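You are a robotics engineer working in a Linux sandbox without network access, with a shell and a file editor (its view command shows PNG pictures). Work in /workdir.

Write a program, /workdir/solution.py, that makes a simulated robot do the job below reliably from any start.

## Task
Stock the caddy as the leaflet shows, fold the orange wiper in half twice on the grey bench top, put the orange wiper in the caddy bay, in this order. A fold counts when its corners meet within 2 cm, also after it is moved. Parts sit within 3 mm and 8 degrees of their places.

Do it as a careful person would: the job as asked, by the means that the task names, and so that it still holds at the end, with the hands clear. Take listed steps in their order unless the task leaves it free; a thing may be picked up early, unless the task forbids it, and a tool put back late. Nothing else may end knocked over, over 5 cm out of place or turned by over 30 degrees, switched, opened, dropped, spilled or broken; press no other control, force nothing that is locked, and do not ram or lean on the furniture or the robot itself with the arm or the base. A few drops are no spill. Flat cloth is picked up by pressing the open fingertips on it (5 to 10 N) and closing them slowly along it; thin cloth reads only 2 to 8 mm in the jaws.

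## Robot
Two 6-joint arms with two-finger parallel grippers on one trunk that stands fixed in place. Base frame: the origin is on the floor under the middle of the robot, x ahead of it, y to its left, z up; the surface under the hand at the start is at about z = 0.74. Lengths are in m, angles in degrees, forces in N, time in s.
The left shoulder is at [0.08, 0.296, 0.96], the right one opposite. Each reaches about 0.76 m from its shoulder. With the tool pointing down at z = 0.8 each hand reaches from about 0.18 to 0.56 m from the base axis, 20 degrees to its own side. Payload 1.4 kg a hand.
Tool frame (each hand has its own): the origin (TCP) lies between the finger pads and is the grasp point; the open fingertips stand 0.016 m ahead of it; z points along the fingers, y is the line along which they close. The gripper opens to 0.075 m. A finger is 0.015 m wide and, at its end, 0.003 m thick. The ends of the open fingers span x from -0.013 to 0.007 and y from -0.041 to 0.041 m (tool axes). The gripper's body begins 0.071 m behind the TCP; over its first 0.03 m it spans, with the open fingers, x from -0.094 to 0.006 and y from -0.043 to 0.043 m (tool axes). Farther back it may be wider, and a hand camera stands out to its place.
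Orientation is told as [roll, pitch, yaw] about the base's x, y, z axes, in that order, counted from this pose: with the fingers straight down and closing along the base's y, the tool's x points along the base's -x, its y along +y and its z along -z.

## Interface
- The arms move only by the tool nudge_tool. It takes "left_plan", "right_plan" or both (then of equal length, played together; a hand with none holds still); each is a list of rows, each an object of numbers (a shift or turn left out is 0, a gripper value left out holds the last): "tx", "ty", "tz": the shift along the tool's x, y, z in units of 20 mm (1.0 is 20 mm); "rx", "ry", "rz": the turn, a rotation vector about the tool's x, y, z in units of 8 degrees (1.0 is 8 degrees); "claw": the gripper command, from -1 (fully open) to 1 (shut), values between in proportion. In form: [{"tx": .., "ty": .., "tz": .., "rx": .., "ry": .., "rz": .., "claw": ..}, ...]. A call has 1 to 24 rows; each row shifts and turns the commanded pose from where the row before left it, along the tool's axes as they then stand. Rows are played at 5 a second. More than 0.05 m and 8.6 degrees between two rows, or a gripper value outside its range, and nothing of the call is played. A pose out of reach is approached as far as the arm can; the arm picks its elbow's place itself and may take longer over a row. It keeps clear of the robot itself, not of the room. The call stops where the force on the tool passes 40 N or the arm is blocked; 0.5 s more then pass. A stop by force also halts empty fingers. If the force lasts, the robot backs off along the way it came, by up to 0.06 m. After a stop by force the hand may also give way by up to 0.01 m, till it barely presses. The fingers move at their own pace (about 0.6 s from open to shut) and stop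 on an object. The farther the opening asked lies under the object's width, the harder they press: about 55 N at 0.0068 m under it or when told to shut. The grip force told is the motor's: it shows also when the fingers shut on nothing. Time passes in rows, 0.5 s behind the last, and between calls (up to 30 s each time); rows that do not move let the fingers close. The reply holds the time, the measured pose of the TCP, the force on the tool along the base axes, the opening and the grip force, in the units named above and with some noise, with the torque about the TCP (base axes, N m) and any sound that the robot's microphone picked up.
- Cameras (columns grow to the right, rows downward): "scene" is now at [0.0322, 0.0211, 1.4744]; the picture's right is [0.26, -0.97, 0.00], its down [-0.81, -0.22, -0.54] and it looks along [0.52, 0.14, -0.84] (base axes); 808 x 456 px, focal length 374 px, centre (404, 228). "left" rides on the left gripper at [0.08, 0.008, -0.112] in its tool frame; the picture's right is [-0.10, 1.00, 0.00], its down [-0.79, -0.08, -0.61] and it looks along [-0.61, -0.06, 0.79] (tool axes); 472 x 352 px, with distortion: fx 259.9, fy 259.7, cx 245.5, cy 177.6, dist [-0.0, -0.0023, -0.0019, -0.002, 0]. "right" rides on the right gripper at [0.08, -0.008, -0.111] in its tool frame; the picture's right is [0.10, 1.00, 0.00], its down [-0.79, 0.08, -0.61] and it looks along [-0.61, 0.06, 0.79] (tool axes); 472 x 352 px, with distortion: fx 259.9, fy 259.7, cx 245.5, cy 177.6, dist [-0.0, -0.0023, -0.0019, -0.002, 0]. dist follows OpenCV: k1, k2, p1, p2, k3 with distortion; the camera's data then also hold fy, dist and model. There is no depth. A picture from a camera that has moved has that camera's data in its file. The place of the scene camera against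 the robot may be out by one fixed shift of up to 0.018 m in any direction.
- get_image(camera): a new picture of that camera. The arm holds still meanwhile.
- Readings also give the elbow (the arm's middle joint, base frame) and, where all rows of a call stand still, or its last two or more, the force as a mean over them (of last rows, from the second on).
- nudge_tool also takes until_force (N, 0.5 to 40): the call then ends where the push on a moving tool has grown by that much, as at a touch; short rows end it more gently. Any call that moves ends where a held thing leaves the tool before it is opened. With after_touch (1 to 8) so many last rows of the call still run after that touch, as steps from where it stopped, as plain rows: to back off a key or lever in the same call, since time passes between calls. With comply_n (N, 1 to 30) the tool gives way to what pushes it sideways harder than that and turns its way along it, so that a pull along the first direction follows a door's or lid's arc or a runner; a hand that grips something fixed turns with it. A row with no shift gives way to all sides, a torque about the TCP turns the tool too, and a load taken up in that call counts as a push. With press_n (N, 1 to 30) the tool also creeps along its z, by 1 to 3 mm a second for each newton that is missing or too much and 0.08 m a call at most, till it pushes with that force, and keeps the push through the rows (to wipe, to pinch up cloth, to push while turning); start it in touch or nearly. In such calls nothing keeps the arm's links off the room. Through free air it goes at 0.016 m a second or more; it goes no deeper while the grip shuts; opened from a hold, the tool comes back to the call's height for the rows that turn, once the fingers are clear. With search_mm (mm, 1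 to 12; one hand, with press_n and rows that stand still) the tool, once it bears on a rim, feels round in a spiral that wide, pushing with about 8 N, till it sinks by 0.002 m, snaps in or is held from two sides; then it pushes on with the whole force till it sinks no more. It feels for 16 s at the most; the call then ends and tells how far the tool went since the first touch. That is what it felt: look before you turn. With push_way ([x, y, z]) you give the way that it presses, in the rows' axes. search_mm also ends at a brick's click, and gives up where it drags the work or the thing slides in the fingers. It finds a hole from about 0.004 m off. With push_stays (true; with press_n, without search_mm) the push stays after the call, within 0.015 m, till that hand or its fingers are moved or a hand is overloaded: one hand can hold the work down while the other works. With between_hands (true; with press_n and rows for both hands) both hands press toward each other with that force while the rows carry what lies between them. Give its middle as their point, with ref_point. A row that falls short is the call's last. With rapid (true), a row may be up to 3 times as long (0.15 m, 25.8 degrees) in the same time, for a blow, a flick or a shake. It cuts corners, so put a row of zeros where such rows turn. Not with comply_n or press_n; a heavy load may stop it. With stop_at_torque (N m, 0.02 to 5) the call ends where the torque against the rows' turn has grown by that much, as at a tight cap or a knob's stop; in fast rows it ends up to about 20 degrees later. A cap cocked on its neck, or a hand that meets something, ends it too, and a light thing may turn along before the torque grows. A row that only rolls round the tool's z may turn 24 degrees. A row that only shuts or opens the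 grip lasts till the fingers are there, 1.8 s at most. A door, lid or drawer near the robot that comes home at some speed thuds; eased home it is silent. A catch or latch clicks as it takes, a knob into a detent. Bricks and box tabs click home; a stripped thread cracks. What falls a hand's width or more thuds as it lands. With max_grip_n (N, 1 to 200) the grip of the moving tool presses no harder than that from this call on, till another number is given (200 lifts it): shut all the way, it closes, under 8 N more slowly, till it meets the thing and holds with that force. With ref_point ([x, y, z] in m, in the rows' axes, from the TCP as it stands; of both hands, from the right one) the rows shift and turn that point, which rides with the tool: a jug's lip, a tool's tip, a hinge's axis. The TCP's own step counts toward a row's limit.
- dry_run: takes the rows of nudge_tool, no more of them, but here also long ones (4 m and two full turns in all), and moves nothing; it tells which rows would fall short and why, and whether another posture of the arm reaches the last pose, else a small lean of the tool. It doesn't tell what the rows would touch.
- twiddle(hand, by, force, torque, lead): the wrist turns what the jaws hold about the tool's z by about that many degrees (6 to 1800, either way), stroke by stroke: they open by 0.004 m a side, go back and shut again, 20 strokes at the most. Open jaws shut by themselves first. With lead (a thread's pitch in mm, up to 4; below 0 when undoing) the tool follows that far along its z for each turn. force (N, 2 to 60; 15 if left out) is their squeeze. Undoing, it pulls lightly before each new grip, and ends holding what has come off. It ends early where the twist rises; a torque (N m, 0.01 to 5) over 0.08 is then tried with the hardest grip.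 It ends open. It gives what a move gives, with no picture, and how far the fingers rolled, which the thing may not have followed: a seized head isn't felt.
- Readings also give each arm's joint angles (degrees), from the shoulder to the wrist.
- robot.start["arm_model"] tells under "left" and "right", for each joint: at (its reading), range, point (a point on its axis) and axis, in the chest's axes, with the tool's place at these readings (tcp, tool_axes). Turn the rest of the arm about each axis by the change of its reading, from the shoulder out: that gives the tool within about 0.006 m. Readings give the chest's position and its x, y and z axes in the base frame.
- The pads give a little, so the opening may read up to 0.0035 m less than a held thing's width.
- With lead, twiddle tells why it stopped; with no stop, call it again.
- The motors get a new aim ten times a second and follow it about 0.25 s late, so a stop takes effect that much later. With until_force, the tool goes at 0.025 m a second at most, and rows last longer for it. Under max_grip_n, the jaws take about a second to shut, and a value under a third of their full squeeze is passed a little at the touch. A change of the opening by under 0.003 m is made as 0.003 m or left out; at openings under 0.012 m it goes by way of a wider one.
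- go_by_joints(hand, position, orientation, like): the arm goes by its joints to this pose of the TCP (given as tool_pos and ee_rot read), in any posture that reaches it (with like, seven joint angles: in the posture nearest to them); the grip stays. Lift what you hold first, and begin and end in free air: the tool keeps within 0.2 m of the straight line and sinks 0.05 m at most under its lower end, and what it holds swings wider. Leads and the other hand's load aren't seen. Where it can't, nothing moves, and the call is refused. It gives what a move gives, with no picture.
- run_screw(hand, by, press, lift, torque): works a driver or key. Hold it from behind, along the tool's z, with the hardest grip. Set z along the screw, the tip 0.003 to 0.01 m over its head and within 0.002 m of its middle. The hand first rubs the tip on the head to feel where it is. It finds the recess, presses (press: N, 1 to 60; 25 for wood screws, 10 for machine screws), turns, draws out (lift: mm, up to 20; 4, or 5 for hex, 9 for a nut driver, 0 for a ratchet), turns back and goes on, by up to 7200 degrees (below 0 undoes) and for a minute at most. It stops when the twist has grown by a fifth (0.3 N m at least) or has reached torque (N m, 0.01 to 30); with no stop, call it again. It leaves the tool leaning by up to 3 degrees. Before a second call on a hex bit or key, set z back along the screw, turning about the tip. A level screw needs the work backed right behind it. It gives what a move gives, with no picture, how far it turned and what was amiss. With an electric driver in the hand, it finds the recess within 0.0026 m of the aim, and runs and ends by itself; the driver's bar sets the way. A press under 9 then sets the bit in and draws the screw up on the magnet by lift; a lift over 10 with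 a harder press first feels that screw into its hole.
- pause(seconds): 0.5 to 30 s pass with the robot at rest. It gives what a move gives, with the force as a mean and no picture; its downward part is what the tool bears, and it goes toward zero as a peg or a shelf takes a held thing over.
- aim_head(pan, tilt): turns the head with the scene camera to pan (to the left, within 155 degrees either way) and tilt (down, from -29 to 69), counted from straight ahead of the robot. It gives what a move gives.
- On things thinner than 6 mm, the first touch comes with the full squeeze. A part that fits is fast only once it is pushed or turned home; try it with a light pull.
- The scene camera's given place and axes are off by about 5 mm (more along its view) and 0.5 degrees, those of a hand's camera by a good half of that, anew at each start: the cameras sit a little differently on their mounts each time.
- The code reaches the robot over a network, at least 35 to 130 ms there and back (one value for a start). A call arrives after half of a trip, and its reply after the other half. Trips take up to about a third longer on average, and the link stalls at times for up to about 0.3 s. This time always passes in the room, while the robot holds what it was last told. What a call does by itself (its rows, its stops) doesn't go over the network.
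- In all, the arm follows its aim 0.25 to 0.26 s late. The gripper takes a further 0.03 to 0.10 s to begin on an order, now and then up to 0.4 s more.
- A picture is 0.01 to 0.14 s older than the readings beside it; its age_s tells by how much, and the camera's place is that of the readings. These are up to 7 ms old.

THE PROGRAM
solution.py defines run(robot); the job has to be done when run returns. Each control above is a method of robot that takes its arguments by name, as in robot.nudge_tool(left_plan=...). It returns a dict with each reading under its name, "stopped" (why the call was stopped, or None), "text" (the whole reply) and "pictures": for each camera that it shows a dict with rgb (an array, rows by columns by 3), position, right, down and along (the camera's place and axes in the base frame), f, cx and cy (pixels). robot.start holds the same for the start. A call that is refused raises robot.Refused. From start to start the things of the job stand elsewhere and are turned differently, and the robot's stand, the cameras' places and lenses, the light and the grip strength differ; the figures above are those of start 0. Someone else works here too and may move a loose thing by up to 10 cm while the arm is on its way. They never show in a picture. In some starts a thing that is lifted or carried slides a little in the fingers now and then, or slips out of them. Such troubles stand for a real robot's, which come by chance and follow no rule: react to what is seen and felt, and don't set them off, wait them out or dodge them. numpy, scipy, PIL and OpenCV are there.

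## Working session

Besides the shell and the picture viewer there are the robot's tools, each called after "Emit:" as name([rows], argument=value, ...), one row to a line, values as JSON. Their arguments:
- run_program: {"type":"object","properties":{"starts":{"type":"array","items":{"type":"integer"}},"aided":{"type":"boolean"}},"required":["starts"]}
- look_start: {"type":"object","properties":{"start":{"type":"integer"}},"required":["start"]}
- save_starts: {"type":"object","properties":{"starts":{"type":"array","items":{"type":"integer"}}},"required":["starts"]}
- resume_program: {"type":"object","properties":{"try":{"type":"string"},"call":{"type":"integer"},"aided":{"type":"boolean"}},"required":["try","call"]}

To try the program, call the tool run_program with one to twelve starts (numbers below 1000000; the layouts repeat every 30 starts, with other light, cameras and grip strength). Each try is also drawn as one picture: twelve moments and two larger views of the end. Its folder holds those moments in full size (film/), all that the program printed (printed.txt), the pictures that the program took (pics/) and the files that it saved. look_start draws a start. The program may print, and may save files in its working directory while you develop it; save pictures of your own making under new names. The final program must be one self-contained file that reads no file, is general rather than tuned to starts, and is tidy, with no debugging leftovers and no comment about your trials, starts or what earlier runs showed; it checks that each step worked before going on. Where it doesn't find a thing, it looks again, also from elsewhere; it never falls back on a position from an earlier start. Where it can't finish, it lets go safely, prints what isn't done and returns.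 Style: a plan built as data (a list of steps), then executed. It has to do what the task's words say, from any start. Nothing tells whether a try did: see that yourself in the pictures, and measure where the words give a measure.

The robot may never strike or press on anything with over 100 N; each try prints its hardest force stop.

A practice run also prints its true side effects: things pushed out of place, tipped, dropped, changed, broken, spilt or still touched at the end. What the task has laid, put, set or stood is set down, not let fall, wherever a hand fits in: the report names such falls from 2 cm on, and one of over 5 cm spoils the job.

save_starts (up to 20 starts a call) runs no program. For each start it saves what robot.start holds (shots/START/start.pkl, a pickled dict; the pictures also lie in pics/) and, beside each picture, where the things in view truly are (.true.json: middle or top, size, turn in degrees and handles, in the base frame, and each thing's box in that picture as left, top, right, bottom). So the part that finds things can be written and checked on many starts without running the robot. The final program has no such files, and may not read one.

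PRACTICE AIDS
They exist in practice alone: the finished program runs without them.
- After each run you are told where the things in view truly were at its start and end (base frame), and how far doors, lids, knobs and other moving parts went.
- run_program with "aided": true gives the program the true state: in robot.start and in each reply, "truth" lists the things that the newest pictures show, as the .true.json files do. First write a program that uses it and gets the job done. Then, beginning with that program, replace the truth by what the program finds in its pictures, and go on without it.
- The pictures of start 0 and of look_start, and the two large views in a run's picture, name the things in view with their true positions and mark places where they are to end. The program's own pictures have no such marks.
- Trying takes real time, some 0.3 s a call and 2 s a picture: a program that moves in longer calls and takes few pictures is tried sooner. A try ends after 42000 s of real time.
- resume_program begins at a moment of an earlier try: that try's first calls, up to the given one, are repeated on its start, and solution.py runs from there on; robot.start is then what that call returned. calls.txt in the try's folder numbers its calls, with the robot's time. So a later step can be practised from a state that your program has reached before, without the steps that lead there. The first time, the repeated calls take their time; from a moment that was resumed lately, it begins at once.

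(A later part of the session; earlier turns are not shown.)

```bash
cd /workdir/dev; cat src/00_head.py src/10_arm.py
```

```text
"""Stock the press care caddy, fold the orange wiper twice and lay it in the caddy's bay.

Lengths are in metres and angles in degrees unless a name says otherwise. A pose is a
4 x 4 matrix in the base frame. The arms' readings are some degrees off, so the program
first fits their errors to pictures of the caddy's deck and then works in corrected poses.
"""

from contextlib import suppress
from dataclasses import dataclass, field, replace
from functools import cached_property, partial
from itertools import permutations, product, repeat

import cv2
import numpy as np
from scipy import ndimage
from scipy.optimize import least_squares
from scipy.spatial.distance import cdist
from scipy.spatial.transform import Rotation

BENCH_Z = 0.74
UP = np.array([0.0, 0.0, 1.0])


class Trouble(Exception):
    """A step could not be done."""


# ---------------------------------------------------------------- poses


def pose_of(point, axes=np.eye(3)):
    pose = np.eye(4)
    pose[:3, :3], pose[:3, 3] = axes, point
    return pose


def small_motion(six):
    """The pose given by a shift and a rotation vector in radians."""
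    return pose_of(six[:3], Rotation.from_rotvec(six[3:6]).as_matrix())


def turn_about_z(angle):
    return small_motion([0, 0, 0, 0, 0, np.radians(angle)])


def six_of(pose):
    return np.r_[pose[:3, 3], Rotation.from_matrix(pose[:3, :3]).as_rotvec()]


def between(start, end):
    """The end pose as seen from the start pose."""
    return np.linalg.solve(start, end)


def carry(pose, points):
    return np.asarray(points) @ pose[:3, :3].T + pose[:3, 3]


def shifted(pose, by):
    return pose_of(pose[:3, 3] + by, pose[:3, :3])


def blend(start, end, share):
    turn = Rotation.from_matrix(start[:3, :3].T @ end[:3, :3]).as_rotvec()
    axes = start[:3, :3] @ Rotation.from_rotvec(turn * share).as_matrix()
    return pose_of(start[:3, 3] + share * (end[:3, 3] - start[:3, 3]), axes)


def gap(start, end):
    """Distance and angle between two poses."""
    six = six_of(between(start, end))
    return np.linalg.norm(six[:3]), np.degrees(np.linalg.norm(six[3:]))


def unit(vector):
    vector = np.asarray(vector, float)
    return vector / np.maximum(np.linalg.norm(vector, axis=-1, keepdims=True), 1e-12)


def level(heading):
    """The level unit vector with this heading."""
    angle = np.radians(heading)
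    return np.stack([np.cos(angle), np.sin(angle), 0 * angle], -1)


def heading_of(vector):
    return np.degrees(np.arctan2(vector[..., 1], vector[..., 0]))


def wrapped(angle):
    return (angle + 180) % 360 - 180


def at_height(point, z):
    return np.array([point[0], point[1], z])


def tool_axes(heading, lean, roll=0.0):
    """Axes of a tool whose fingers lean from straight down toward a heading."""
    angles = np.stack(np.broadcast_arrays(roll, -np.asarray(lean), heading), -1)
    return Rotation.from_euler("xyz", angles, degrees=True).as_matrix() * [-1, 1, -1]


def tool_pose(point, heading, lean, roll=0.0):
    return pose_of(point, tool_axes(heading, lean, roll))


# ---------------------------------------------------------------- the arms

SIDE = {"left": 1.0, "right": -1.0}
SHOULDER_OUT, UPPER_ARM, FOREARM, WRIST, HAND, TCP_ASIDE = 0.02, 0.264, 0.2522, 0.074, 0.1666, 0.044
FOREARM_BEND = np.radians(13.76)
JOINT_RANGE = np.array([[-148, 173], [-88, 118], [2, 175], [-88, 88], [2, 178], [-118, 118]], float)
PLAY = 0.16
# For each joint: the angle that its friction makes it trail by, and its stiffness in N m per radian.
FRICTION = np.array([0.22, 0.68, 0.52, 0.25, 0.24, 0.28])
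STIFFNESS = np.array([80.0, 80.0, 80.0, 11.0, 11.0, 10.0])
FULL_OPENING = 0.075
FINGER_END = np.array([0.0, 0.0, 0.016])
CAMERA_PLACE = np.array([0.08, 0.0, -0.112])
# A finger from its tip up: z, the x of its sloping edge, its thickness.
FINGER_SHAPE = [(0.014, -0.010, 0.003), (0.005, -0.018, 0.004), (-0.005, -0.027, 0.005), (-0.015, -0.036, 0.007),
                (-0.027, -0.047, 0.012), (-0.040, -0.060, 0.017), (-0.057, -0.090, 0.023)]


def arm_root(hand):
    return np.array([0.06, 0.3 * SIDE[hand], 0.96])


def solve_arm(hand, points, axes):
    """Joint angles for tool points and axes, and the length that the arm has to spare."""
    side = SIDE[hand]
    tool_x, tool_z = axes[..., :, 0], axes[..., :, 2]
    wrist = points - TCP_ASIDE * tool_x - HAND * tool_z - arm_root(hand)
    swing = heading_of(wrist)
    out, across = level(swing), level(swing + 90)
    pitch = np.arctan2((tool_z * out).sum(-1), tool_z[..., 2] + 0 * swing) % (2 * np.pi)
    far = (wrist * out).sum(-1) - WRIST * np.sin(pitch) - SHOULDER_OUT
    high = wrist[..., 2] - WRIST * np.cos(pitch)
    span = np.hypot(far, high)
    bend = np.arccos(np.clip((span**2 - UPPER_ARM**2 - FOREARM**2) / (2 * UPPER_ARM * FOREARM), -1, 1))
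    shoulder = np.arctan2(far, high) - np.arctan2(FOREARM * np.sin(bend), UPPER_ARM + FOREARM * np.cos(bend))
    elbow = bend + FOREARM_BEND
    rest_x = np.cos(pitch)[..., None] * out - np.sin(pitch)[..., None] * UP
    twist = np.arctan2((np.cross(rest_x, tool_x) * tool_z).sum(-1), (rest_x * tool_x).sum(-1))
    sideways = np.pi / 2 + side * np.arcsin(np.clip((tool_z * across).sum(-1), -1, 1))
    angles = [-side * np.radians(swing), shoulder, elbow, pitch - shoulder - elbow, sideways, -side * twist]
    return np.degrees(np.stack(angles, -1)), UPPER_ARM + FOREARM - span


def in_reach(hand, points, axes, spare=0.012, room=4.0):
    angles, left_over = solve_arm(hand, points, axes)
    inside = (angles > JOINT_RANGE[:, 0] + room) & (angles < JOINT_RANGE[:, 1] - room)
    return inside.all(-1) & (left_over > spare)


def joints_at(hand, pose):
    return solve_arm(hand, pose[:3, 3], pose[:3, :3])[0]


def arm_points(hand, angles):
    """The shoulder, the elbow and the two wrist points at these joint angles."""
    out = level(-SIDE[hand] * angles[..., :1])
    pitches = np.cumsum(np.radians(angles[..., 1:4]), -1) - [0, FOREARM_BEND, 0]
    links = (np.sin(pitches)[..., None] * out + np.cos(pitches)[..., None] * UP) * [[UPPER_ARM], [FOREARM], [WRIST]]
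    return np.cumsum(np.concatenate([arm_root(hand) + SHOULDER_OUT * out, links], -2), -2)


def pose_at(hand, angles):
    side = SIDE[hand]
    points = arm_points(hand, angles)
    sideways, twist = np.radians(angles[4:])
    along, across = unit(points[3] - points[2]), level(90 - side * angles[0])
    tool_z = np.sin(sideways) * along - side * np.cos(sideways) * across
    rest_x = np.cross(across, along)
    tool_x = np.cos(twist) * rest_x - side * np.sin(twist) * np.cross(tool_z, rest_x)
    axes = np.stack([tool_x, np.cross(tool_z, tool_x), tool_z], 1)
    return pose_of(points[3] + HAND * tool_z + TCP_ASIDE * tool_x, axes)


def hand_balls(hand, opening):
    """Balls that fill the hand, in the tool's frame: rows of x, y, z and radius."""
    balls = []
    for z, far_x, thick in FINGER_SHAPE:
        for x in np.linspace(0.007 - thick / 2, far_x + thick / 2, 2 + int((0.007 - far_x) / 0.014)):
            balls += [(x, side * (opening + thick) / 2, z, thick / 2) for side in (-1, 1)]
    balls += [(x, y, -0.076, 0.014) for x in (-0.082, -0.044, -0.006) for y in (-0.034, -0.011, 0.011, 0.034)]
    balls += [(-TCP_ASIDE, 0, z, 0.032) for z in (-0.11, -0.14, -0.17)]
    balls += [(x, 0.004 * SIDE[hand], -0.118, 0.008) for x in (0.005, 0.025, 0.045, 0.06)]
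    return np.array(balls + [(0.084, 0.008 * SIDE[hand], -0.117, 0.019)])


def lowest_of(pose):
    """The height of the open hand's lowest point."""
    balls = hand_balls("left", FULL_OPENING)
    return (carry(pose, balls[:, :3])[:, 2] - balls[:, 3]).min()


def reading_error(hand, read, errors, slack=0.0):
    """The motion that takes a pose as read to the real one.

    errors holds six joint offsets and the small motion by which the arm's root is off; slack is
    where the first joint stands in its play. The other joints sag under the arm's weight.
    """
    angles = joints_at(hand, read)
    points = arm_points(hand, angles)
    out = (points - points[0]) @ level(-SIDE[hand] * angles[0])
    sag = [slack, 0.45 * out[1:].sum(), 0, 3.8 * (out[3] - out[2]), -0.2 * np.tanh((angles[4] - 90) / 15), 0]
    root = pose_of(arm_root(hand))
    real = root @ small_motion(errors[6:]) @ between(root, pose_at(hand, angles + errors[:6] + sag))
    return real @ np.linalg.inv(pose_at(hand, angles))


def give_under(hand, angles, force):
    """By how much the joints give way when the fingertips press with a force."""
    tips = [carry(pose_at(hand, angles + turn), FINGER_END) for turn in np.r_[np.zeros((1, 6)), 0.01 * np.eye(6)]]
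    return np.degrees((tips[1:] - tips[0]) @ force / np.radians(0.01) / STIFFNESS)


@dataclass
class Arm:
    """What is known of one arm: its readings, its fitted errors and how it is commanded.

    The command lies beyond the aimed joint angles by lag, which overcomes the joints' friction.
    """

    hand: str
    errors: np.ndarray = field(default_factory=lambda: np.zeros(12))
    camera_error: np.ndarray = field(default_factory=lambda: np.eye(4))
    lag: np.ndarray = field(default_factory=lambda: np.zeros(6))
    aim: np.ndarray = None
    command: np.ndarray = None
    read: np.ndarray = None
    angles: np.ndarray = None
    force: np.ndarray = None
    opening: float = FULL_OPENING
    slack: float = 0.0

    def take(self, reply, way=()):
        """Take over the readings after the arm has come along a way of joint angles."""
        roll, pitch, yaw = reply[f"{self.hand}_ee_rot"]
        self.read = tool_pose(reply[f"{self.hand}_tool_pos"], yaw, -pitch, roll)
        angles = joints_at(self.hand, self.read)
        if self.angles is not None:
            between_ends = [each[0] for each in way if abs(each[0] - angles[0]) > 0.5]
            for change in np.diff([self.angles[0], *between_ends, angles[0]]):
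                self.slack = np.clip(self.slack - change, -PLAY, PLAY)
        self.angles = angles
        self.force = np.array(reply.get(f"{self.hand}_mean force", reply[f"{self.hand}_contact_force"]))
        self.opening = reply[f"{self.hand}_opening"]

    def rebase(self, lag):
        """Reckon the command anew from the readings."""
        self.aim, self.lag = self.angles, lag
        self.command = pose_at(self.hand, self.angles + lag)

    def steps(self, poses, forces):
        """For each pose as read: the aim, the lag and the command that presses with a force."""
        aim, lag = self.aim, self.lag
        for pose, force in zip(poses, forces):
            before, aim = aim, joints_at(self.hand, pose)
            lag = np.clip(lag + 10 * (aim - before), np.minimum(lag, -FRICTION), np.maximum(lag, FRICTION))
            give = 0 if force is None else give_under(self.hand, aim, force)
            yield aim, lag, pose_at(self.hand, aim + lag + give)

    def error_at(self, read):
        return reading_error(self.hand, read, self.errors, self.slack)

    def as_read(self, real):
        read = real
        for _ in range(3):
            read = np.linalg.solve(self.error_at(read), real)
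        return read

    @property
    def pose(self):
        return self.error_at(self.read) @ self.read

    @property
    def point(self):
        return self.pose[:3, 3]

    @property
    def balls(self):
        return balls_at(self.hand, self.pose, self.opening)


def claw_for(opening):
    return float(np.clip(1 - 2 * opening / FULL_OPENING, -1, 1))


def row_between(start, end):
    six = six_of(between(start, end))
    values = np.r_[six[:3] / 0.02, np.degrees(six[3:]) / 8]
    return dict(zip(("tx", "ty", "tz", "rx", "ry", "rz"), values.tolist()))


def spread(starts, goals, step, turn):
    """Equally many evenly spaced poses for several hands, from their starts to their goals."""
    gaps = np.array([gap(start, goal) for start, goal in zip(starts, goals)])
    count = max(1, int(np.ceil((gaps / [step, turn]).max() - 1e-6)))
    return [[blend(start, goal, (k + 1) / count) for k in range(count)] for start, goal in zip(starts, goals)]


class Rig:
    """The robot, moved and read in corrected poses."""

    def __init__(self, robot):
        self.robot = robot
        self.arms = {hand: Arm(hand) for hand in SIDE}
        self.scene_error = np.eye(4)
        self.take(robot.start)
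        for arm in self.arms.values():
            arm.rebase(arm.lag)

    def take(self, reply, ways=None):
        for hand, arm in self.arms.items():
            arm.take(reply, (ways or {}).get(hand, ()))
        return reply

    def play(self, ways, openings=None, forces=None, rest=0, **options):
        """Take hands through equally many poses as read; tells why it stopped, if it did.

        openings and forces hold, for some of the hands, one value for each pose.
        """
        openings, forces = openings or {}, forces or {}
        steps = {hand: list(self.arms[hand].steps(way, forces.get(hand, [None] * len(way)))) for hand, way in ways.items()}
        plans, lasts = {hand: [] for hand in ways}, [self.arms[hand].command for hand in ways]
        for index, commands in enumerate(zip(*([command for _, _, command in each] for each in steps.values()))):
            for hand, last, poses in zip(ways, lasts, spread(lasts, commands, 0.049, 8.5)):
                jaws = {"claw": claw_for(openings[hand][index])} if hand in openings else {}
                plans[hand] += [{**row_between(*pair), **jaws} for pair in zip([last] + poses, poses)]
            lasts = commands
        before = {hand: self.arms[hand].angles for hand in ways}
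        total = len(next(iter(plans.values()))) + rest
        for part in np.array_split(np.arange(total), -(-total // 24)):
            rows = {f"{hand}_plan": [(plan + [{}] * rest)[k] for k in part] for hand, plan in plans.items()}
            reply = self.robot.nudge_tool(**rows, **options)
            stopped = reply["stopped"] or ("out of reach" if "out of reach" in reply["text"] else None)
            if stopped:
                break
        self.take(reply, {hand: [aim for aim, _, _ in each] for hand, each in steps.items() if not stopped})
        for hand, each in steps.items():
            arm = self.arms[hand]
            arm.aim, arm.lag, arm.command = each[-1]
            dbg_move(self, hand, reply, options)  #dbg
            if stopped:
                arm.rebase(np.zeros(6))
            elif hand not in forces:
                moved = (np.abs(arm.angles - before[hand]) > 0.1) & (np.abs(arm.lag) >= FRICTION)
                lag = np.clip(joints_at(hand, arm.command) - arm.angles, -1.6 * FRICTION, 1.6 * FRICTION)
                arm.rebase(lag + 0.25 * moved * (np.sign(arm.lag) * FRICTION - lag))
        return stopped

    def glide(self, ways, step=0.038, jaws=None, **options):
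        """Take hands through equally many poses as read, in steps of a length; jaws tells their openings."""
        fine = {hand: [pose_at(hand, self.arms[hand].aim)] for hand in ways}
        for goals in zip(*ways.values()):
            for hand, poses in zip(ways, spread([each[-1] for each in fine.values()], goals, step, min(7.0, 400 * step))):
                fine[hand] += poses
        openings = {hand: [opening] * len(fine[hand]) for hand, opening in (jaws or {}).items()}
        return self.play({hand: poses[1:] for hand, poses in fine.items()}, openings, **options)

    def move(self, ways, **options):
        return self.glide({hand: [self.arms[hand].as_read(pose) for pose in way] for hand, way in ways.items()},
                          **options)

    def shift(self, shifts, **options):
        return self.move({hand: [shifted(self.arms[hand].pose, by)] for hand, by in shifts.items()}, **options)

    def settle(self, poses, within=0.001, tries=3, **options):
        """Move hands to poses, and again where they have come to rest beside them."""
        for _ in range(tries):
            off = {hand: [pose] for hand, pose in poses.items()
                   if (np.array(gap(self.arms[hand].pose, pose)) > (within, 0.7)).any()}
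            if off:
                halves = {hand: [blend(self.arms[hand].pose, way[0], 0.6)] + way for hand, way in off.items()}
                self.move(halves, **options)

    def press(self, ways, forces, openings=None, **options):
        """Take hands through poses in touch with something, one row each, while they press with forces."""
        return self.play({hand: [self.arms[hand].as_read(pose) for pose in way] for hand, way in ways.items()},
                         openings, forces, **options)

    def swing(self, goals, **options):
        """Take hands to poses by turning their joints evenly, never sinking below both ends."""
        ways = {}
        for hand, goal in goals.items():
            arm = self.arms[hand]
            last = arm.as_read(goal)
            way = [pose_at(hand, arm.aim + share * (joints_at(hand, last) - arm.aim)) for share in (0.25, 0.5, 0.75)]
            floor = min(lowest_of(arm.read), lowest_of(last))
            ways[hand] = [shifted(pose, UP * max(0, floor - lowest_of(pose))) for pose in way] + [last]
        return self.glide(ways, **options)

    def look(self, camera):
        view = View(self.robot.get_image(camera=camera)["pictures"][camera])
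        if camera == "scene":
            view.pose = view.given @ self.scene_error
        else:
            arm = self.arms[camera]
            view.read, view.slack, view.tool, view.opening = arm.read, arm.slack, arm.pose, arm.opening
            view.pose = arm.error_at(arm.read) @ view.given @ arm.camera_error
        view.arms_in_view = [arm.balls for hand, arm in self.arms.items() if hand != camera]
        dbg_view(self, camera, view)  #dbg
        return view

    def look_round(self):
        return [self.look(camera) for camera in ("scene", *SIDE)]
```

```bash
cd /workdir/dev; cat src/40_room.py src/60_wiper.py; cat dbg.py
```

```text
# ---------------------------------------------------------------- keeping clear

# Balls along an arm: shares of shoulder, elbow and the two wrist points, and the radius.
ARM_BALLS = np.array([(0, 1 - s, s, 0, 0.045) for s in np.linspace(0, 1.06, 6)] + [(0, 0, 0.3, 0.7, 0.042)])
WRIST_MOTOR = 0.055, 0.03
TRUNK = (-0.3, -0.44, 0.825), (0.166, 0.44, 0.94)
# The leaflet's frame stands in the middle of its lower edge and leans back with it.
LEAFLET_LEAN, LEAFLET_BOX = 35.0, ((0, -0.215, -0.02), (0.3, 0.215, 0.33))
TWEAKS = np.array(list(product(range(-70, 71, 10), range(-70, 71, 10), (-30, 0, 30))), float)


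def other(hand):
    return "left" if hand == "right" else "right"


def box_distance(points, low, high):
    outside = np.maximum(np.subtract(low, points), points - high)
    return np.linalg.norm(np.maximum(outside, 0), axis=-1) + np.minimum(outside.max(-1), 0)


def arm_balls(hand, points, axes, opening):
    """Middles and radii of balls that fill hand and arm at these tool points and axes."""
    balls = hand_balls(hand, opening)
    joints = arm_points(hand, solve_arm(hand, points, axes)[0])
    root, _, first, second = np.moveaxis(joints, -2, 0)
    motor = second + WRIST_MOTOR[0] * unit(np.cross(second - first, np.cross(UP, root - arm_root(hand))))
    middles = [points[..., None, :] + balls[:, :3] @ np.swapaxes(axes, -1, -2), ARM_BALLS[:, :4] @ joints, motor[..., None, :]]
    return np.concatenate(middles, -2), np.r_[balls[:, 3], ARM_BALLS[:, 4], WRIST_MOTOR[1]]


def balls_at(hand, pose, opening=0.04):
    return arm_balls(hand, pose[:3, 3], pose[:3, :3], opening)


def balls_apart(balls, others):
    """The least gap between an arm in many postures and the other one, with the berth that the robot keeps."""
    (middles, radii), (other_middles, other_radii) = balls, others
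    berth = np.select([radii > 0.04, radii > 0.025], [0.02, 0.008])
    gaps = (cdist(middles.reshape(-1, 3), other_middles) - other_radii - berth).min(1)
    return (gaps.reshape(middles.shape[:-1]) - radii - berth).min(-1)


@dataclass
class Room:
    """What stands on and around the bench."""

    caddy: np.ndarray
    front: float
    wall: float
    leaflet: np.ndarray
    parts: dict = field(default_factory=dict)

    def distance(self, points, but=None):
        """How far points are from everything other than the bench top."""
        local = carry(np.linalg.inv(self.caddy), points)
        outer = box_distance(local, np.r_[-CADDY_HALF, 0], np.r_[CADDY_HALF, DECK_Z])
        bay = box_distance(local - BAY_MIDDLE, (-BAY_HALF, -BAY_HALF, 0), (BAY_HALF, BAY_HALF, 2))
        gaps = [np.maximum(outer, -bay), self.wall - points[..., 1], box_distance(points, *TRUNK),
                box_distance(carry(np.linalg.inv(self.leaflet), points), *LEAFLET_BOX)]
        return np.min(gaps + [part.distance(points) for kind, part in self.parts.items() if kind != but], 0)

    def clearance(self, balls, but=None):
        """The least gap that balls leave; the fingers' small ones may come down to the bench."""
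        middles, radii = balls
        above = np.where(radii > 0.0075, middles[..., 2] - BENCH_Z, np.inf)
        return (np.minimum(self.distance(middles, but), above) - radii).min(-1)


def crowding(gaps, wanted):
    """A cost that is nothing at the wanted gap and steep toward no gap."""
    return 30 * (np.maximum(wanted - gaps, 0) / wanted) ** 2 + 300 * (gaps < 0.15 * wanted)


def plan_track(room, hand, wishes, others, opening, free_end, berth):
    """Poses that keep the wished fingertip places, turned as little as reach and clearance need.

    The first wish is where the hand is; others lists the other arm's balls at each wish.
    """
    turns = Rotation.from_rotvec(TWEAKS, degrees=True).as_matrix()
    changes = cdist(TWEAKS, TWEAKS, "sqeuclidean") / 20**2
    sizes = (TWEAKS**2).sum(1) / 35**2
    total, layers = np.where(sizes > 0, np.inf, 0), []
    for wish, beside in zip(wishes[1:], others[1:]):
        axes = turns @ wish[:3, :3]
        points = tip_of(wish) - tip_in(axes)
        fits = in_reach(hand, points, axes, spare=0.012, room=6)
        costs = sizes + 2000 + 5000 * np.maximum(0.012 - solve_arm(hand, points, axes)[1], 0)
        if fits.any():
            balls = arm_balls(hand, points[fits], axes[fits], opening)
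            costs[fits] = (sizes[fits] + crowding(room.clearance(balls), 0.02 + berth)
                           + crowding(balls_apart(balls, beside) - 0.01, 0.025 + 2 * berth))
        through = total[:, None] + changes
        layers.append((through.argmin(0), points, axes))
        total = through.min(0) + costs
    choice, track = total.argmin() if free_end else sizes.argmin(), []
    dbg('track', hand, len(wishes), round(total[choice], 1))  #dbg
    for before, points, axes in reversed(layers):
        track.insert(0, pose_of(points[choice], axes[choice]))
        choice = before[choice]
    return track


def plan_tracks(rig, room, wishes, free_end, jaws, berth):
    """Tracks for one hand or both through equally many wished poses."""
    count = len(next(iter(wishes.values())))
    tracks = {hand: [arm.pose] + list(wishes.get(hand, [arm.pose] * count)) for hand, arm in rig.arms.items()}
    for hand in wishes:
        beside = [balls_at(other(hand), pose) for pose in tracks[other(hand)]]
        widest = max(rig.arms[hand].opening, jaws.get(hand, 0))
        tracks[hand][1:] = plan_track(room, hand, tracks[hand], beside, widest, free_end, berth)
    balls = {hand: [balls_at(hand, pose, rig.arms[hand].opening) for pose in track] for hand, track in tracks.items()}
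    for gaps in [list(map(balls_apart, *balls.values()))] + [list(map(room.clearance, balls[hand])) for hand in wishes]:
        if min(gaps) < min(gaps[0] - 0.003, 0.0):
            dbg('gaps', np.round(gaps, 3))  #dbg
            raise Trouble("there is no free way for the arms")
    return {hand: tracks[hand][1:] for hand in wishes}


def follow(rig, room, wishes, free_end=True, **options):
    """Take hands through wished poses; where the robot refuses a posture, go on with a wider berth."""
    for berth in (0.0, 0.015, 0.03):
        tracks = plan_tracks(rig, room, wishes, free_end, options.get("jaws", {}), berth)
        stopped = rig.move(tracks, **options)
        if stopped != "out of reach":
            break
        done = np.argmin(sum(cdist([tip_of(pose) for pose in way], [tip_of(rig.arms[hand].pose)])
                             for hand, way in wishes.items()))
        wishes = {hand: way[done:] for hand, way in wishes.items()}
    if stopped or max(gap(rig.arms[hand].pose, track[-1])[0] for hand, track in tracks.items()) > 0.045:
        raise Trouble(f"a move was cut short ({stopped or 'out of reach'})")


def heading_for(hand, pose):
    """The tool's heading if it were stood upright, counted from the way that its arm points."""
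    x, z = pose[:3, 0], pose[:3, 2]
    radial = heading_of(pose[:3, 3] - arm_root(hand))
    return radial + wrapped(heading_of(-x - x[2] / (1 - z[2]) * (z - UP)) - radial)


def turning(hand, start, end, share):
    """Axes part of the way between two poses, going round by the side that the wrist allows."""
    first, last = heading_for(hand, start), heading_for(hand, end)
    untwisted = blend(start @ turn_about_z(first), end @ turn_about_z(last), share)
    return (untwisted @ turn_about_z(-first - share * (last - first)))[:3, :3]


def tip_in(axes):
    """The point between the fingertips' rear edges, at the height of their lowest point, from the TCP."""
    return axes @ (FINGER_END + [0.007, 0, 0]) - UP * 0.015 * np.maximum(axes[..., 2:, 0], 0)


def tip_of(pose):
    return pose[:3, 3] + tip_in(pose[:3, :3])


def at_tip(tip, axes):
    return pose_of(tip - tip_in(axes), axes)


def arch(hand, start, end, height, count=8):
    """Wished poses that rise to a height, cross over and come down."""
    first, last = tip_of(start), tip_of(end)
    tops = [at_height(tip, max(tip[2], height)) for tip in (first, last)]
    shares = np.linspace(0, 1, count - 1)
    return [at_tip(tops[0] + share * (tops[1] - tops[0]), turning(hand, start, end, share)) for share in shares] + [end]


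def travel(rig, room, goals, height=BENCH_Z + 0.13, **options):
    """Take hands to poses: over an arch of a height, or directly where they are close by."""
    gaps = np.array([gap(rig.arms[hand].pose, goal) for hand, goal in goals.items()])
    close_by = (gaps < (0.06, 50)).all()
    ways = {hand: arch(hand, rig.arms[hand].pose, goal, 0 if close_by else height, 3 if close_by else 8) for hand, goal in goals.items()}
    follow(rig, room, ways, free_end=False, **options)


# ---------------------------------------------------------------- seeing the wiper

WIPER_SIDE = 0.292
WIPER_Z = BENCH_Z + 0.002
WIPER_CHART = Chart((0.10, -0.85), (0.90, 0.40), 0.001)


def wiper_cover(view):
    """For each pixel the share that the wiper takes up."""
    red, green, blue = np.moveaxis(view.smooth + 5, -1, 0)
    orange = (red > 2.0 * blue) & (red > 1.45 * green) & (green > 1.27 * blue)
    core = ndimage.binary_opening(orange, np.ones((4, 4)))
    if core.sum() < 250:
        raise Trouble("the wiper is not seen")
    warm = view.rgb[..., 1] - view.rgb[..., 2]
    usual = blurred(warm * core, 4) / np.maximum(blurred(core, 4), 1e-6)
    usual = np.where(ndimage.binary_dilation(core, iterations=12), usual, np.inf)
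    return np.where(core, 1, np.clip(warm / np.maximum(usual, 0.5 * np.median(warm[core])), 0, 1)).astype(np.float32)


@dataclass
class Corner:
    """Where two straight stretches of an outline meet: their directions from there, their lengths."""

    point: np.ndarray
    ways: np.ndarray
    lengths: np.ndarray
    blunt: float
    index: int

    @property
    def angle(self):
        return np.degrees(np.arccos(self.ways[0] @ self.ways[1]))


def line_through(points):
    """The middle and direction of the line that fits points, and their greatest distance from it."""
    offsets = points - points.mean(0)
    way = np.linalg.svd(offsets, full_matrices=False)[2][0]
    return points.mean(0), way * np.sign(way @ offsets[-1]), np.abs(np.cross(offsets, way)[:, 2]).max()


def crossing(a, a_way, b, b_way):
    return a + a_way * np.cross(b - a, b_way)[2] / np.cross(a_way, b_way)[2]


class Outline:
    """The wiper's outline as if it all lay at one height, counter-clockwise from above.

    With near, it is the outline of the piece that shows most around that point.
    """

    def __init__(self, view, near=None, z=WIPER_Z):
        pixels = view.project(WIPER_CHART.points(z))
        self.seen = view.inside(pixels, 0)
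        if view.tool is not None:
            self.seen &= ~cover(view, view.pose, (view.tool, view.opening), grow=3)(pixels)
        mask = (view.sample(pixels, blurred(wiper_cover(view), 0.5)) > 0.5) & self.seen
        around = True if near is None else np.linalg.norm(WIPER_CHART.points(near[2]) - near, axis=-1) < 0.07
        self.mask = ndimage.binary_fill_holes(largest_patch(mask, around))
        if self.mask.sum() < 1000:
            raise Trouble("the wiper is not on the bench")
        border = cv2.findContours(self.mask.astype(np.uint8), cv2.RETR_EXTERNAL, cv2.CHAIN_APPROX_NONE)[0][0]
        places = ndimage.gaussian_filter1d(WIPER_CHART.place(border[:, 0, ::-1]), 1.5, axis=0, mode="wrap")
        run = np.cumsum(np.linalg.norm(places - np.roll(places, 1, 0), axis=1))
        even = np.arange(0, run[-1], 0.001)
        self.points = np.c_[np.stack([np.interp(even, run, each) for each in places.T], 1), np.full(len(even), z)]
        self.sure = WIPER_CHART.read(ndimage.minimum_filter(self.seen, 7), self.points) > 0.5
        self.sure &= ~view.hidden(self.points)
        self.area = self.mask.sum() * WIPER_CHART.cell**2
        self.middle = at_height(WIPER_CHART.place(np.argwhere(self.mask).mean(0)), z)

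    def farthest(self, heading):
        return self.points[(self.points @ level(heading)).argmax()]

    def inward_at(self, tip):
        """The heading from a tip of the outline into the cloth."""
        return heading_of(self.points[np.linalg.norm(self.points - tip, axis=1) < 0.03].mean(0) - tip)

    @cached_property
    def depth(self):
        return ndimage.distance_transform_edt(self.mask) * WIPER_CHART.cell

    @cached_property
    def corners(self):
        before, after = (unit(np.roll(self.points, shift, 0) - self.points) for shift in (20, -20))
        bend = np.degrees(np.arctan2(np.cross(-before, after)[:, 2], -(before * after).sum(1)))
        corners = []
        for index in np.flatnonzero((bend == ndimage.maximum_filter1d(bend, 41, mode="wrap")) & (bend > 45)):
            sides = [(index + way * np.arange(8, 320)) % len(bend) for way in (1, -1)]
            if not all(self.sure[side[5:22]].all() for side in sides):
                continue
            lengths = [max(n for n in range(20, 313, 4) if n == 20 or line_through(self.points[side[:n]])[2] < 0.004)
                       for side in sides]
            (a, a_way, _), (b, b_way, _) = (line_through(self.points[side[:min(n, 50)]]) for side, n in zip(sides, lengths))
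            point = crossing(a, a_way, b, b_way)
            corners.append(Corner(point, np.array([a_way, b_way]), (np.array(lengths) + 8) / 1000,
                                  np.linalg.norm(self.points - point, axis=1).min(), index))
        return corners

    @cached_property
    def frame(self):
        """The corners of the four straight lines that fit best, counter-clockwise."""
        corners = np.c_[cv2.boxPoints(cv2.minAreaRect(self.points[:, :2].astype(np.float32))), [self.middle[2]] * 4]
        corners = corners[np.argsort(heading_of(corners - self.middle))]
        for reach in (0.04, 0.015, 0.008):
            lines = []
            for start, side in zip(corners, np.roll(corners, -1, 0) - corners):
                share = (self.points - start) @ side / (side @ side)
                near = (np.abs(share - 0.5) < 0.42) & (np.abs(np.cross(self.points - start, unit(side))[:, 2]) < reach)
                lines.append(line_through(self.points[near])[:2] if near.sum() > 20 else (start, unit(side)))
            corners = np.array([crossing(*lines[k - 1], *lines[k]) for k in range(4)])
        return corners

    def misfit(self, length, width):
        """By how much the outline departs from a rectangle of this size."""
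        sides = np.roll(self.frame, -1, 0) - self.frame
        lengths = np.linalg.norm(sides, axis=1)
        outside = np.cross(self.points[:, None] - self.frame, unit(sides))[..., 2].max(1)
        skew = abs(unit(sides[0] - sides[2]) @ (sides[1] - sides[3])) / 2
        dbg('misfit', lengths, round(outside.max(), 4), round(outside.min(), 4), round(skew, 4))  #dbg
        return max(min(np.abs(lengths - np.roll([length, width] * 2, k)).max() for k in (0, 1)),
                   outside.max(), -outside.min() / 2, skew / 2)


def corners_seen(views, near, inward, within):
    """The square corners that pictures show near a point, with the cloth on their inward side."""
    corners = []
    for view in views:
        with suppress(Trouble):
            found = [corner for corner in Outline(view, near).corners if np.linalg.norm(corner.point - near) < within
                     and abs(corner.angle - 90) < 30 and unit(corner.ways.sum(0)) @ unit(inward) > 0.8]
            dbg('seen', view.n, [(c.point[:2], round(c.angle), c.lengths, round(c.blunt, 3)) for c in found])  #dbg
            corners += found
    return corners


# ---- dev only
import pickle as _pk, time as _time, os as _os
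np.set_printoptions(precision=4, suppress=True, linewidth=200)
class _D: n=0; t0=_time.time(); truth={}; calls=0; time=0; on=True; last=None; tag=''
def dbg(*a):
    if _D.on: print(f'[{_time.time()-_D.t0:.0f}s c{_D.calls} t{_D.time}]',*a,file=open('log.txt','a'))
    else: print(*a)
def dbg_move(rig,hand,reply,options):
    arm=rig.arms[hand]
    print(f'c{_D.calls} t{reply["time"]}',hand,'at',arm.point,'off',np.round((arm.read[:3,3]-pose_at(hand,arm.aim)[:3,3])*1e3,1),np.round(arm.angles-arm.aim,2),'F',arm.force,'open',arm.opening,options,reply['stopped'],
          [l for l in reply['text'].split('\n') if not l.startswith(('left_','right_','time:','chest','head pan')) and 'joints allow' not in l],file=open('moves.txt','a'))
def dbg_view(rig,camera,view):
    d=dict(vars(view)); d['rgb']=np.clip(np.round(view.rgb),0,255).astype(np.uint8)
    view.n=_D.n
    _pk.dump(dict(view=d,cam=camera,truth=_D.truth,calls=_D.calls),open(f'v{_D.n:03d}_{camera}.pkl','wb')); _D.n+=1
def dbg_save(name,**k):
    if _D.on: _pk.dump(k,open(f's{_D.n:03d}_{name}.pkl','wb'))
def dbg_img(name,im):
    if _D.on: cv2.imwrite(f'i{_D.n:03d}_{name}.png',np.clip(im,0,255).astype(np.uint8)[...,::-1])
class Rec:
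    def __init__(s,r):
        s._r=r; s.start=r.start; s.Refused=r.Refused; s._t(r.start)
    def _t(s,rep):
        _D.last=rep; _D.time=rep.get('time',_D.time)
        _D.truth={**_D.truth,**{t['name']:t for t in rep.get('truth') or []}}
    def __getattr__(s,n):
        def f(**k):
            rep=getattr(s._r,n)(**k); _D.calls+=1; s._t(rep); return rep
        return f
def load_view(f):
    d=_pk.load(open(f,'rb')); v=View.__new__(View); vars(v).update(d['view']); v.rgb=v.rgb.astype(np.float32); v.truth=d['truth']; v.cam=d['cam']; v.calls=d['calls']; return v
def start_sig(robot):
    p=robot.start['pictures']; return tuple(np.round(np.r_[p['scene']['position'],robot.start['head pan, tilt']],3).tolist())
def dev_setup(robot,park=True):
    rig=Rig(robot); sig=start_sig(robot) if 'left' in robot.start.get('pictures',{}) else None
    if park:
        rig.swing({h:park_pose(h) for h in SIDE}); rig.take(robot.aim_head(pan=0,tilt=57))
    if sig in _CAL or (sig is None and _USE):
        c=_CAL[sig or _USE]
        for h,a in rig.arms.items(): a.errors,a.camera_error=map(np.array,c['arms'][h])
        rig.scene_error=np.array(c['scene']); caddy=np.array(c['caddy'])
    else:
        view=rig.look('scene'); seen=find_caddy(view)
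        caddy=calibrate(rig,dev_room(seen))
        rig.scene_error=fit_scene_camera(view,caddy,seen)
    dbg_save('cal',sig=sig,caddy=caddy,arms={h:(a.errors,a.camera_error) for h,a in rig.arms.items()},scene=rig.scene_error)
    _D.caddy=caddy
    return rig,caddy
def mine(points): return np.array(points)
def W(tag=''):
    if 'orange wiper' not in _D.truth: return
    w=_D.truth['orange wiper']; c=mine(w['own_corners']); dbg('wiper',tag,np.round(c,3).tolist(),w['lies_open'],w['top_z'],'sides',np.round(np.linalg.norm(c-np.roll(c,1,0),axis=1),3)); return c
def dev_room(caddy):
    cx,cy=caddy[:2,3]
    lx,ly=_D.truth['leaflet']['centre'][:2] if 'leaflet' in _D.truth else (cx+0.35,cy-0.08)
    return Room(caddy,cx-0.19,cy+0.385,pose_of([lx,ly,BENCH_Z])@turn_about_z(_D.truth['leaflet']['yaw']+90 if 'leaflet' in _D.truth else 0)@small_motion([-0.097,0,0,0,np.radians(LEAFLET_LEAN),0]),{**{k:Part(k,at_height(carry(caddy,k.socket),BAY_Z)) for k in KINDS},**{k.name:Part(k,at_height(_D.truth[k.name]['centre'],BENCH_Z)) for k in KINDS if k.name in _D.truth}})
def FE(tag):
    c=W(tag)
    if c is None: return
    d=lambda i,j:np.linalg.norm(c[i]-c[j]); dbg(tag,'fold1 err',np.round(min([d(0,1),d(2,3)],[d(0,3),d(1,2)],key=max),4),'all',round(max(d(i,j) for i in range(4) for j in range(i)),4))
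def survey(rig,tag):
    o=Outline(rig.look('scene')); dbg('#',tag,round(o.area,4)); dbg('tips',[(np.round(c.point[:2],3).tolist(),round(c.angle),c.lengths.tolist(),round(float(c.blunt),3)) for c in o.corners]); FE('# '+tag); return o
def SE(tag):
    c=W(tag)
    if c is None: return
    pairs=min([(0,1),(3,2)],[(0,3),(1,2)],key=lambda ps:max(np.linalg.norm(c[i]-c[j]) for i,j in ps))
    u=unit(at_height(c[list(pairs[0])].mean(0)-c[list(pairs[1])].mean(0),0)); u*=np.sign(u[0]); w=np.cross(u,UP)
    dbg('strip errors (along, out)',[(np.round(c[i,:2],3).tolist(),np.round(1e3*np.array([(c[i]-c[j])@u,(c[i]-c[j])@w,c[i,2]-c[j,2]])).tolist()) for i,j in pairs])
```

```bash
cd /workdir/dev; cat src/64_spreading.py; cat src/20_view.py
```

```text
# ---------------------------------------------------------------- spreading the wiper out

SIDE_GAP = 0.04
TIP_DEPTH = 0.019
DIAGONAL = WIPER_SIDE * np.sqrt(2)
# The way of fingertips that keep cloth taut while they lay it out, from hanging free to lying: the distance
# to go and the height, in lengths of the cloth, and the share that is left of an extra drag.
TAUT_WAY = np.array([(1.02, 1.1, 1), (0.815, 0.926, 0.6), (0.58, 0.785, 0.3), (0.34, 0.585, 0.15), (0.15, 0.36, 0.05), (0.04, 0.17, 0)])


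def working_corner(room):
    """Where the near left corner of the wiper is to lie: beside the caddy, in reach of both hands."""
    return np.array([max(room.front + 0.015, 0.275), min(room.caddy[1, 3] - CADDY_HALF[1] - SIDE_GAP, 0), WIPER_Z])


def pleats_near(room, outline, tip, hem=None, inset=0.011):
    """For some directions, or along a hem, the pleat nearest to a tip that has both fingertips on the cloth."""
    places = Chart(tip - 0.1, tip + 0.1, 0.002).points(WIPER_Z).reshape(-1, 3)
    places[:, 0] = np.maximum(places[:, 0], max(room.front + 0.012, 0.262))
    pinches, inward = [], outline.inward_at(tip)
    headings = inward + np.arange(-75, 90, 30) if hem is None else [heading_of(hem * (hem @ level(inward)))]
    for way in level(np.array(headings)):
        draw = way * PLEAT_OPENING / 2
        inside = np.minimum(*(WIPER_CHART.read(outline.depth, places + side * draw) for side in (-1, 1)))
        costs = np.linalg.norm(places - tip, axis=1) + 5 * np.maximum(inset - inside, 0)
        pinches.append(Pinch(places[costs.argmin()], way, drift=draw, cost=costs.min() / 0.01))
    return pinches


def gathers_near(room, outline, tip):
    """For some directions the pinch that stands astride a tip and pushes its edges together."""
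    offsets = outline.points[np.linalg.norm(outline.points - tip, axis=1) < 0.03] - tip
    pinches = []
    for turn, facing in product((0, -15, 15, -30, 30), (1, -1)):
        ahead, across = level(outline.inward_at(tip) + turn + np.array([0, 90]))
        depth = TIP_DEPTH - 0.004 * facing
        sides = offsets[offsets @ ahead < depth + 0.002] @ across
        place = at_height(tip + (depth - 0.008) * ahead + across * (sides.min() + sides.max()) / 2, BENCH_Z)
        pinches.append(Pinch(place, across, max(np.ptp(sides), 0.02) + 0.016, 0.008 * ahead, facing * ahead,
                             (turn / 12) ** 2, weight=4.5))
    return pinches


def take_tips(rig, room, outline, wanted, pinches_near):
    """Pinch tips of the outline, each where a look from close by shows it."""
    idle = next((arm.balls for hand, arm in rig.arms.items() if hand not in wanted), None)
    pinches = {hand: pinches_near(room, outline, tip) for hand, tip in wanted.items()}
    holds = choose_holds(room, pinches, idle)
    hover_over(rig, room, holds, 0.06)
    for hand, tip in wanted.items():
        closer = Outline(rig.look(hand), holds[hand].pinch.place)
        near = np.linalg.norm(closer.points - tip, axis=1) < 0.035
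        if not near.any():
            raise Trouble("the wiper is not where it was")
        nearest = np.flatnonzero(near)[(closer.points[near] @ level(outline.inward_at(tip))).argmin()]
        dbg('closer', hand, tip[:2], np.round(1e3 * (closer.points[nearest] - tip)[:2]), closer.sure[nearest])  #dbg
        if closer.sure[nearest] and pinches_near is gathers_near:
            pinches[hand] = gathers_near(room, closer, closer.points[nearest])
        elif closer.sure[nearest]:
            pinches[hand] = [pinch.moved(pose_of(closer.points[nearest] - tip)) for pinch in pinches[hand]]
        pinches[hand] = [replace(pinch, facing=level(holds[hand].heading)) for pinch in pinches[hand]
                         if pinch.facing is None or pinch.facing @ level(holds[hand].heading) > 0]
    holds = choose_holds(room, pinches, idle)
    hover_over(rig, room, holds, 0.03)
    return close_on(rig, holds)


def take_one_ply(rig, room, hand, heading, choices):
    """Pinch the tip that points toward a heading; again and in other ways while that takes no ply or several."""
    for left, pinches_near in reversed(list(enumerate(reversed(choices)))):
        outline = Outline(rig.look("scene"))
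        try:
            take_tips(rig, room, outline, {hand: outline.farthest(heading)}, pinches_near)
            if rig.arms[hand].opening < ONE_PLY or not left:
                return
        except Trouble:
            if not left:
                raise
        let_go(rig, room, [hand])


def draw_along(rig, room, ends, axes, way, length, drag=0.0):
    """Lift held cloth of a length until it hangs free, and draw it out along a way to end points.

    The cloth stays as taut as its weight can hold, so that nothing is tucked under as it lands.
    """
    stations = [(length * back + drag * left, length * up) for back, up, left in TAUT_WAY]
    tracks = {hand: [at_height(end - back * way, WIPER_Z + up) for back, up in stations if WIPER_Z + up > end[2]] + [end]
              for hand, end in ends.items()}
    carry_wiper(rig, room, {hand: track[0] for hand, track in tracks.items()}, axes)
    rig.look('scene'); W('hanging')  #dbg
    lead_wiper(rig, room, {hand: track[1:] for hand, track in tracks.items()}, axes)


def lay_away(rig, room, span):
    """Lay cloth that both hands hold by a hem out flat and let go of it, so that the opposite hem lies nearest."""
    end = working_corner(room) + [0.29, -0.02, 0.02]
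    ends, axes = {"left": end, "right": end - span * level(90)}, {"left": tool_axes(-20, 35), "right": tool_axes(10, 25)}
    draw_along(rig, room, ends, axes, level(0), 0.265, min(end[0] - 0.505, 0.07))
    let_go(rig, room)


def unfold(rig, room, heading):
    """Open the cloth corner by corner: what trails behind when it is drawn out is one of its own corners."""
    start, length = working_corner(room) + 0.015 * UP, DIAGONAL - TIP_DEPTH
    for count in range(5):
        take_one_ply(rig, room, "right", heading, (gathers_near, pleats_near))
        draw_along(rig, room, {"right": start + [0.12, -0.04 - length, 0]}, {"right": tool_axes(50, 10)}, level(-90), length - 0.03)
        offsets = Outline(rig.look("scene")).points - tips(rig)["right"]
        trailing = offsets[np.linalg.norm(offsets, axis=1).argmax()]
        heading = heading_of(trailing)
        dbg('# drawn', np.linalg.norm(trailing)); W('drawn')  #dbg
        if np.linalg.norm(trailing) > length - 0.055 - 0.015 * count:
            break
        let_go(rig, room)
    else:
        raise Trouble("the wiper does not fall open")
    take_one_ply(rig, room, "left", heading, (gathers_near, pleats_near))
    ends = {"left": start + [0.24, -0.02, 0], "right": start + [0.24, -0.015 - span_of(rig), 0]}
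    draw_along(rig, room, ends, {"left": tool_axes(-50, 35), "right": tool_axes(50, 10)}, level(0), DIAGONAL / 2)
    let_go(rig, room, ["right"])
    rig.look('scene'); dbg('# triangle'); W('triangle')  #dbg
    take_one_ply(rig, room, "right", 180, [partial(pleats_near, inset=inset) for inset in (0.025, 0.04, 0.03)])
    lay_away(rig, room, min(span_of(rig) + 0.01, WIPER_SIDE - 0.04))


def tip_cost(room, corner):
    """How little a tip of the outline promises to be one of the cloth's own corners."""
    return corner.blunt / 0.01 + abs(corner.angle - 90) / 20 + 0.03 / corner.lengths.min() + 5 * (corner.point[0] < room.front)


def hem_cost(room, outline, left, right):
    """How little two tips promise to be the ends of one hem that the hands can take."""
    span = right.point - left.point
    count = (right.index - left.index) % len(outline.points)
    rims = np.split(np.roll(outline.points, -left.index, 0) - left.point, [count])
    bulges = [np.abs(np.cross(rim, unit(span))[:, 2]).max() for rim in rims]
    awkward = abs(wrapped(-90 - heading_of(span))) > 45 or bulges[0] > bulges[1]
    return (min(bulges) / 0.015 + abs(np.linalg.norm(span) - WIPER_SIDE) / 0.02
            + tip_cost(room, left) + tip_cost(room, right) + 100 * awkward)


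def hem_to_smooth(room, outline):
    """The ends of the most promising hem that the hands can take, or None."""
    hems = [(hem_cost(room, outline, *pair), *(corner.point for corner in pair)) for pair in permutations(outline.corners, 2)]
    for cost, left, right in sorted(hems, key=lambda hem: hem[0]):
        dbg('hem cost', round(cost, 1), left, right)  #dbg
        if cost > 9 or outline.area < 0.043:
            return None
        if best_holds(room, {hand: pleats_near(room, outline, tip, right - left) for hand, tip in zip(SIDE, (left, right))})[0]:
            return left, right


def fetch_back(rig, room, outline):
    """Take cloth that lies on the caddy, or where its tips cannot be had, to the free part of the bench."""
    places = outline.middle + np.r_[np.zeros((1, 3)), 0.04 * level(np.arange(0, 360, 60))] + 0.006 * UP
    pleats = [Pinch(place, level(heading), cost=1e3 * np.sum((place - outline.middle) ** 2))
              for place in places if WIPER_CHART.read(outline.depth, place) > 0.015 for heading in range(0, 180, 30)]
    holds = choose_holds(room, {"right": pleats}, rig.arms["left"].balls)
    hover_over(rig, room, holds, 0.05)
    close_on(rig, holds)
    draw_along(rig, room, {"right": working_corner(room) + [0.12, -0.3, 0.015]}, {"right": tool_axes(30, 10)}, level(-90), 0.22)
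    let_go(rig, room)


def spread_wiper(rig, room, outline, attempt):
    """One go at getting the cloth flat, by the means that its outline and the goes so far suggest."""
    hem = hem_to_smooth(room, outline)
    if outline.middle[1] > room.caddy[1, 3] - CADDY_HALF[1] or attempt % 8 == 7:
        fetch_back(rig, room, outline)
    elif hem and attempt % 8 != 4:
        take_tips(rig, room, outline, dict(zip(SIDE, hem)), partial(pleats_near, hem=hem[1] - hem[0]))
        lay_away(rig, room, span_of(rig))
    else:
        best = min(outline.corners, key=lambda corner: tip_cost(room, corner), default=None)
        unfold(rig, room, heading_of(best.point - outline.middle) if attempt and best else -125)
# ---------------------------------------------------------------- pictures


class View:
    """A picture without lens distortion, and the pose of its camera."""

    def __init__(self, picture):
        self.focal = np.array([picture["f"], picture.get("fy", picture["f"])])
        self.centre = np.array([picture["cx"], picture["cy"]])
        self.rgb = picture["rgb"].astype(np.float32)
        if "dist" in picture:
            matrix = np.r_[np.c_[np.diag(self.focal), self.centre], [UP]]
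            maps = cv2.initUndistortRectifyMap(matrix, np.asarray(picture["dist"], float), None, matrix,
                                               self.rgb.shape[1::-1], cv2.CV_32FC1)
            self.rgb = cv2.remap(self.rgb, *maps, cv2.INTER_LINEAR, borderMode=cv2.BORDER_REPLICATE)
        axes = np.stack([picture["right"], picture["down"], picture["along"]], 1)
        self.given = self.pose = pose_of(picture["position"], Rotation.from_matrix(axes).as_matrix())
        self.read = self.slack = self.tool = self.opening = None
        self.arms_in_view = []

    @property
    def eye(self):
        return self.pose[:3, 3]

    @cached_property
    def smooth(self):
        return blurred(self.rgb, 0.7)

    def project(self, points, pose=None):
        pose = self.pose if pose is None else pose
        local = (np.asarray(points) - pose[:3, 3]) @ pose[:3, :3]
        return local[..., :2] / np.maximum(local[..., 2:], 1e-3) * self.focal + self.centre

    def rays(self, pixels):
        flat = (np.asarray(pixels, float) - self.centre) / self.focal
        return unit(np.concatenate([flat, np.ones_like(flat[..., :1])], -1) @ self.pose[:3, :3].T)

    def on_plane(self, pixels, z):
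        rays = self.rays(pixels)
        return self.eye + rays * (z - self.eye[2]) / np.minimum(rays[..., 2:], -1e-3)

    def inside(self, pixels, border=2):
        return ((pixels >= border) & (pixels < np.array(self.rgb.shape[1::-1]) - 1 - border)).all(-1)

    def hidden(self, points):
        """Which points an arm may hide, other than the one that carries the camera."""
        rays, hidden = unit(points - self.eye), np.zeros(points.shape[:-1], bool)
        for middles, radii in self.arms_in_view:
            ahead = rays @ (middles - self.eye).T
            aside = ((middles - self.eye) ** 2).sum(1) - ahead**2
            hidden |= ((aside < (1.3 * radii + 0.005) ** 2) & (ahead > 0)
                       & (ahead < np.linalg.norm(points - self.eye, axis=-1, keepdims=True))).any(-1)
        return hidden

    def sample(self, pixels, image=None):
        image = self.rgb if image is None else image
        places = pixels.reshape(-1, pixels.shape[-2], 2).astype(np.float32)
        values = cv2.remap(image, places, None, cv2.INTER_LINEAR, borderMode=cv2.BORDER_REPLICATE)
        return values.reshape(pixels.shape[:-1] + image.shape[2:])


class Chart:
    """A level grid of cells; rows run along the base's x, columns along its y."""

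    def __init__(self, low, high, cell):
        self.low, self.cell = np.array(low[:2], float), cell
        self.shape = tuple(np.ceil((np.array(high[:2]) - self.low) / cell).astype(int) + 1)

    def points(self, z):
        places = self.place(np.moveaxis(np.indices(self.shape), 0, -1))
        return np.concatenate([places, np.full(self.shape + (1,), z)], -1)

    def place(self, cells):
        return self.low + np.asarray(cells) * self.cell

    def cells(self, points):
        return (np.asarray(points)[..., :2] - self.low) / self.cell

    def read(self, values, points, outside=0.0):
        cells = np.moveaxis(self.cells(points), -1, 0)
        return ndimage.map_coordinates(values.astype(float), cells, order=1, cval=outside)


def blurred(image, sigma):
    return cv2.GaussianBlur(image.astype(np.float32), (0, 0), sigma)


def tint(rgb):
    """Colour without brightness."""
    logs = np.log(np.asarray(rgb, np.float32) + 20)
    return logs - logs.mean(-1, keepdims=True)


def largest_patch(mask, within=True):
    """The patch of a mask that has most cells within another."""
    labels = ndimage.label(mask)[0]
    counts = np.bincount(labels[mask & within], minlength=1)
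    return mask & (labels == counts.argmax())


def peaks(scores, places):
    """Where each row of scores is highest, between the evenly spaced places; how high; if inside."""
    best = np.clip(scores.argmax(1), 1, len(places) - 2)
    before, top, after = (scores[np.arange(len(best)), best + k] for k in (-1, 0, 1))
    share = np.clip((before - after) / np.minimum(2 * (before - 2 * top + after), -1e-6), -1, 1)
    return places[best] + share * (places[1] - places[0]), top, (top >= before) & (top >= after)


def image_normals(view, points, tangents, pose=None):
    """Pixels of points on a curve and the curve's unit normals in the picture."""
    pixels = view.project(points, pose)
    along = view.project(points + 1e-4 * tangents, pose) - pixels
    return pixels, unit(np.stack([along[..., 1], -along[..., 0]], -1))
```

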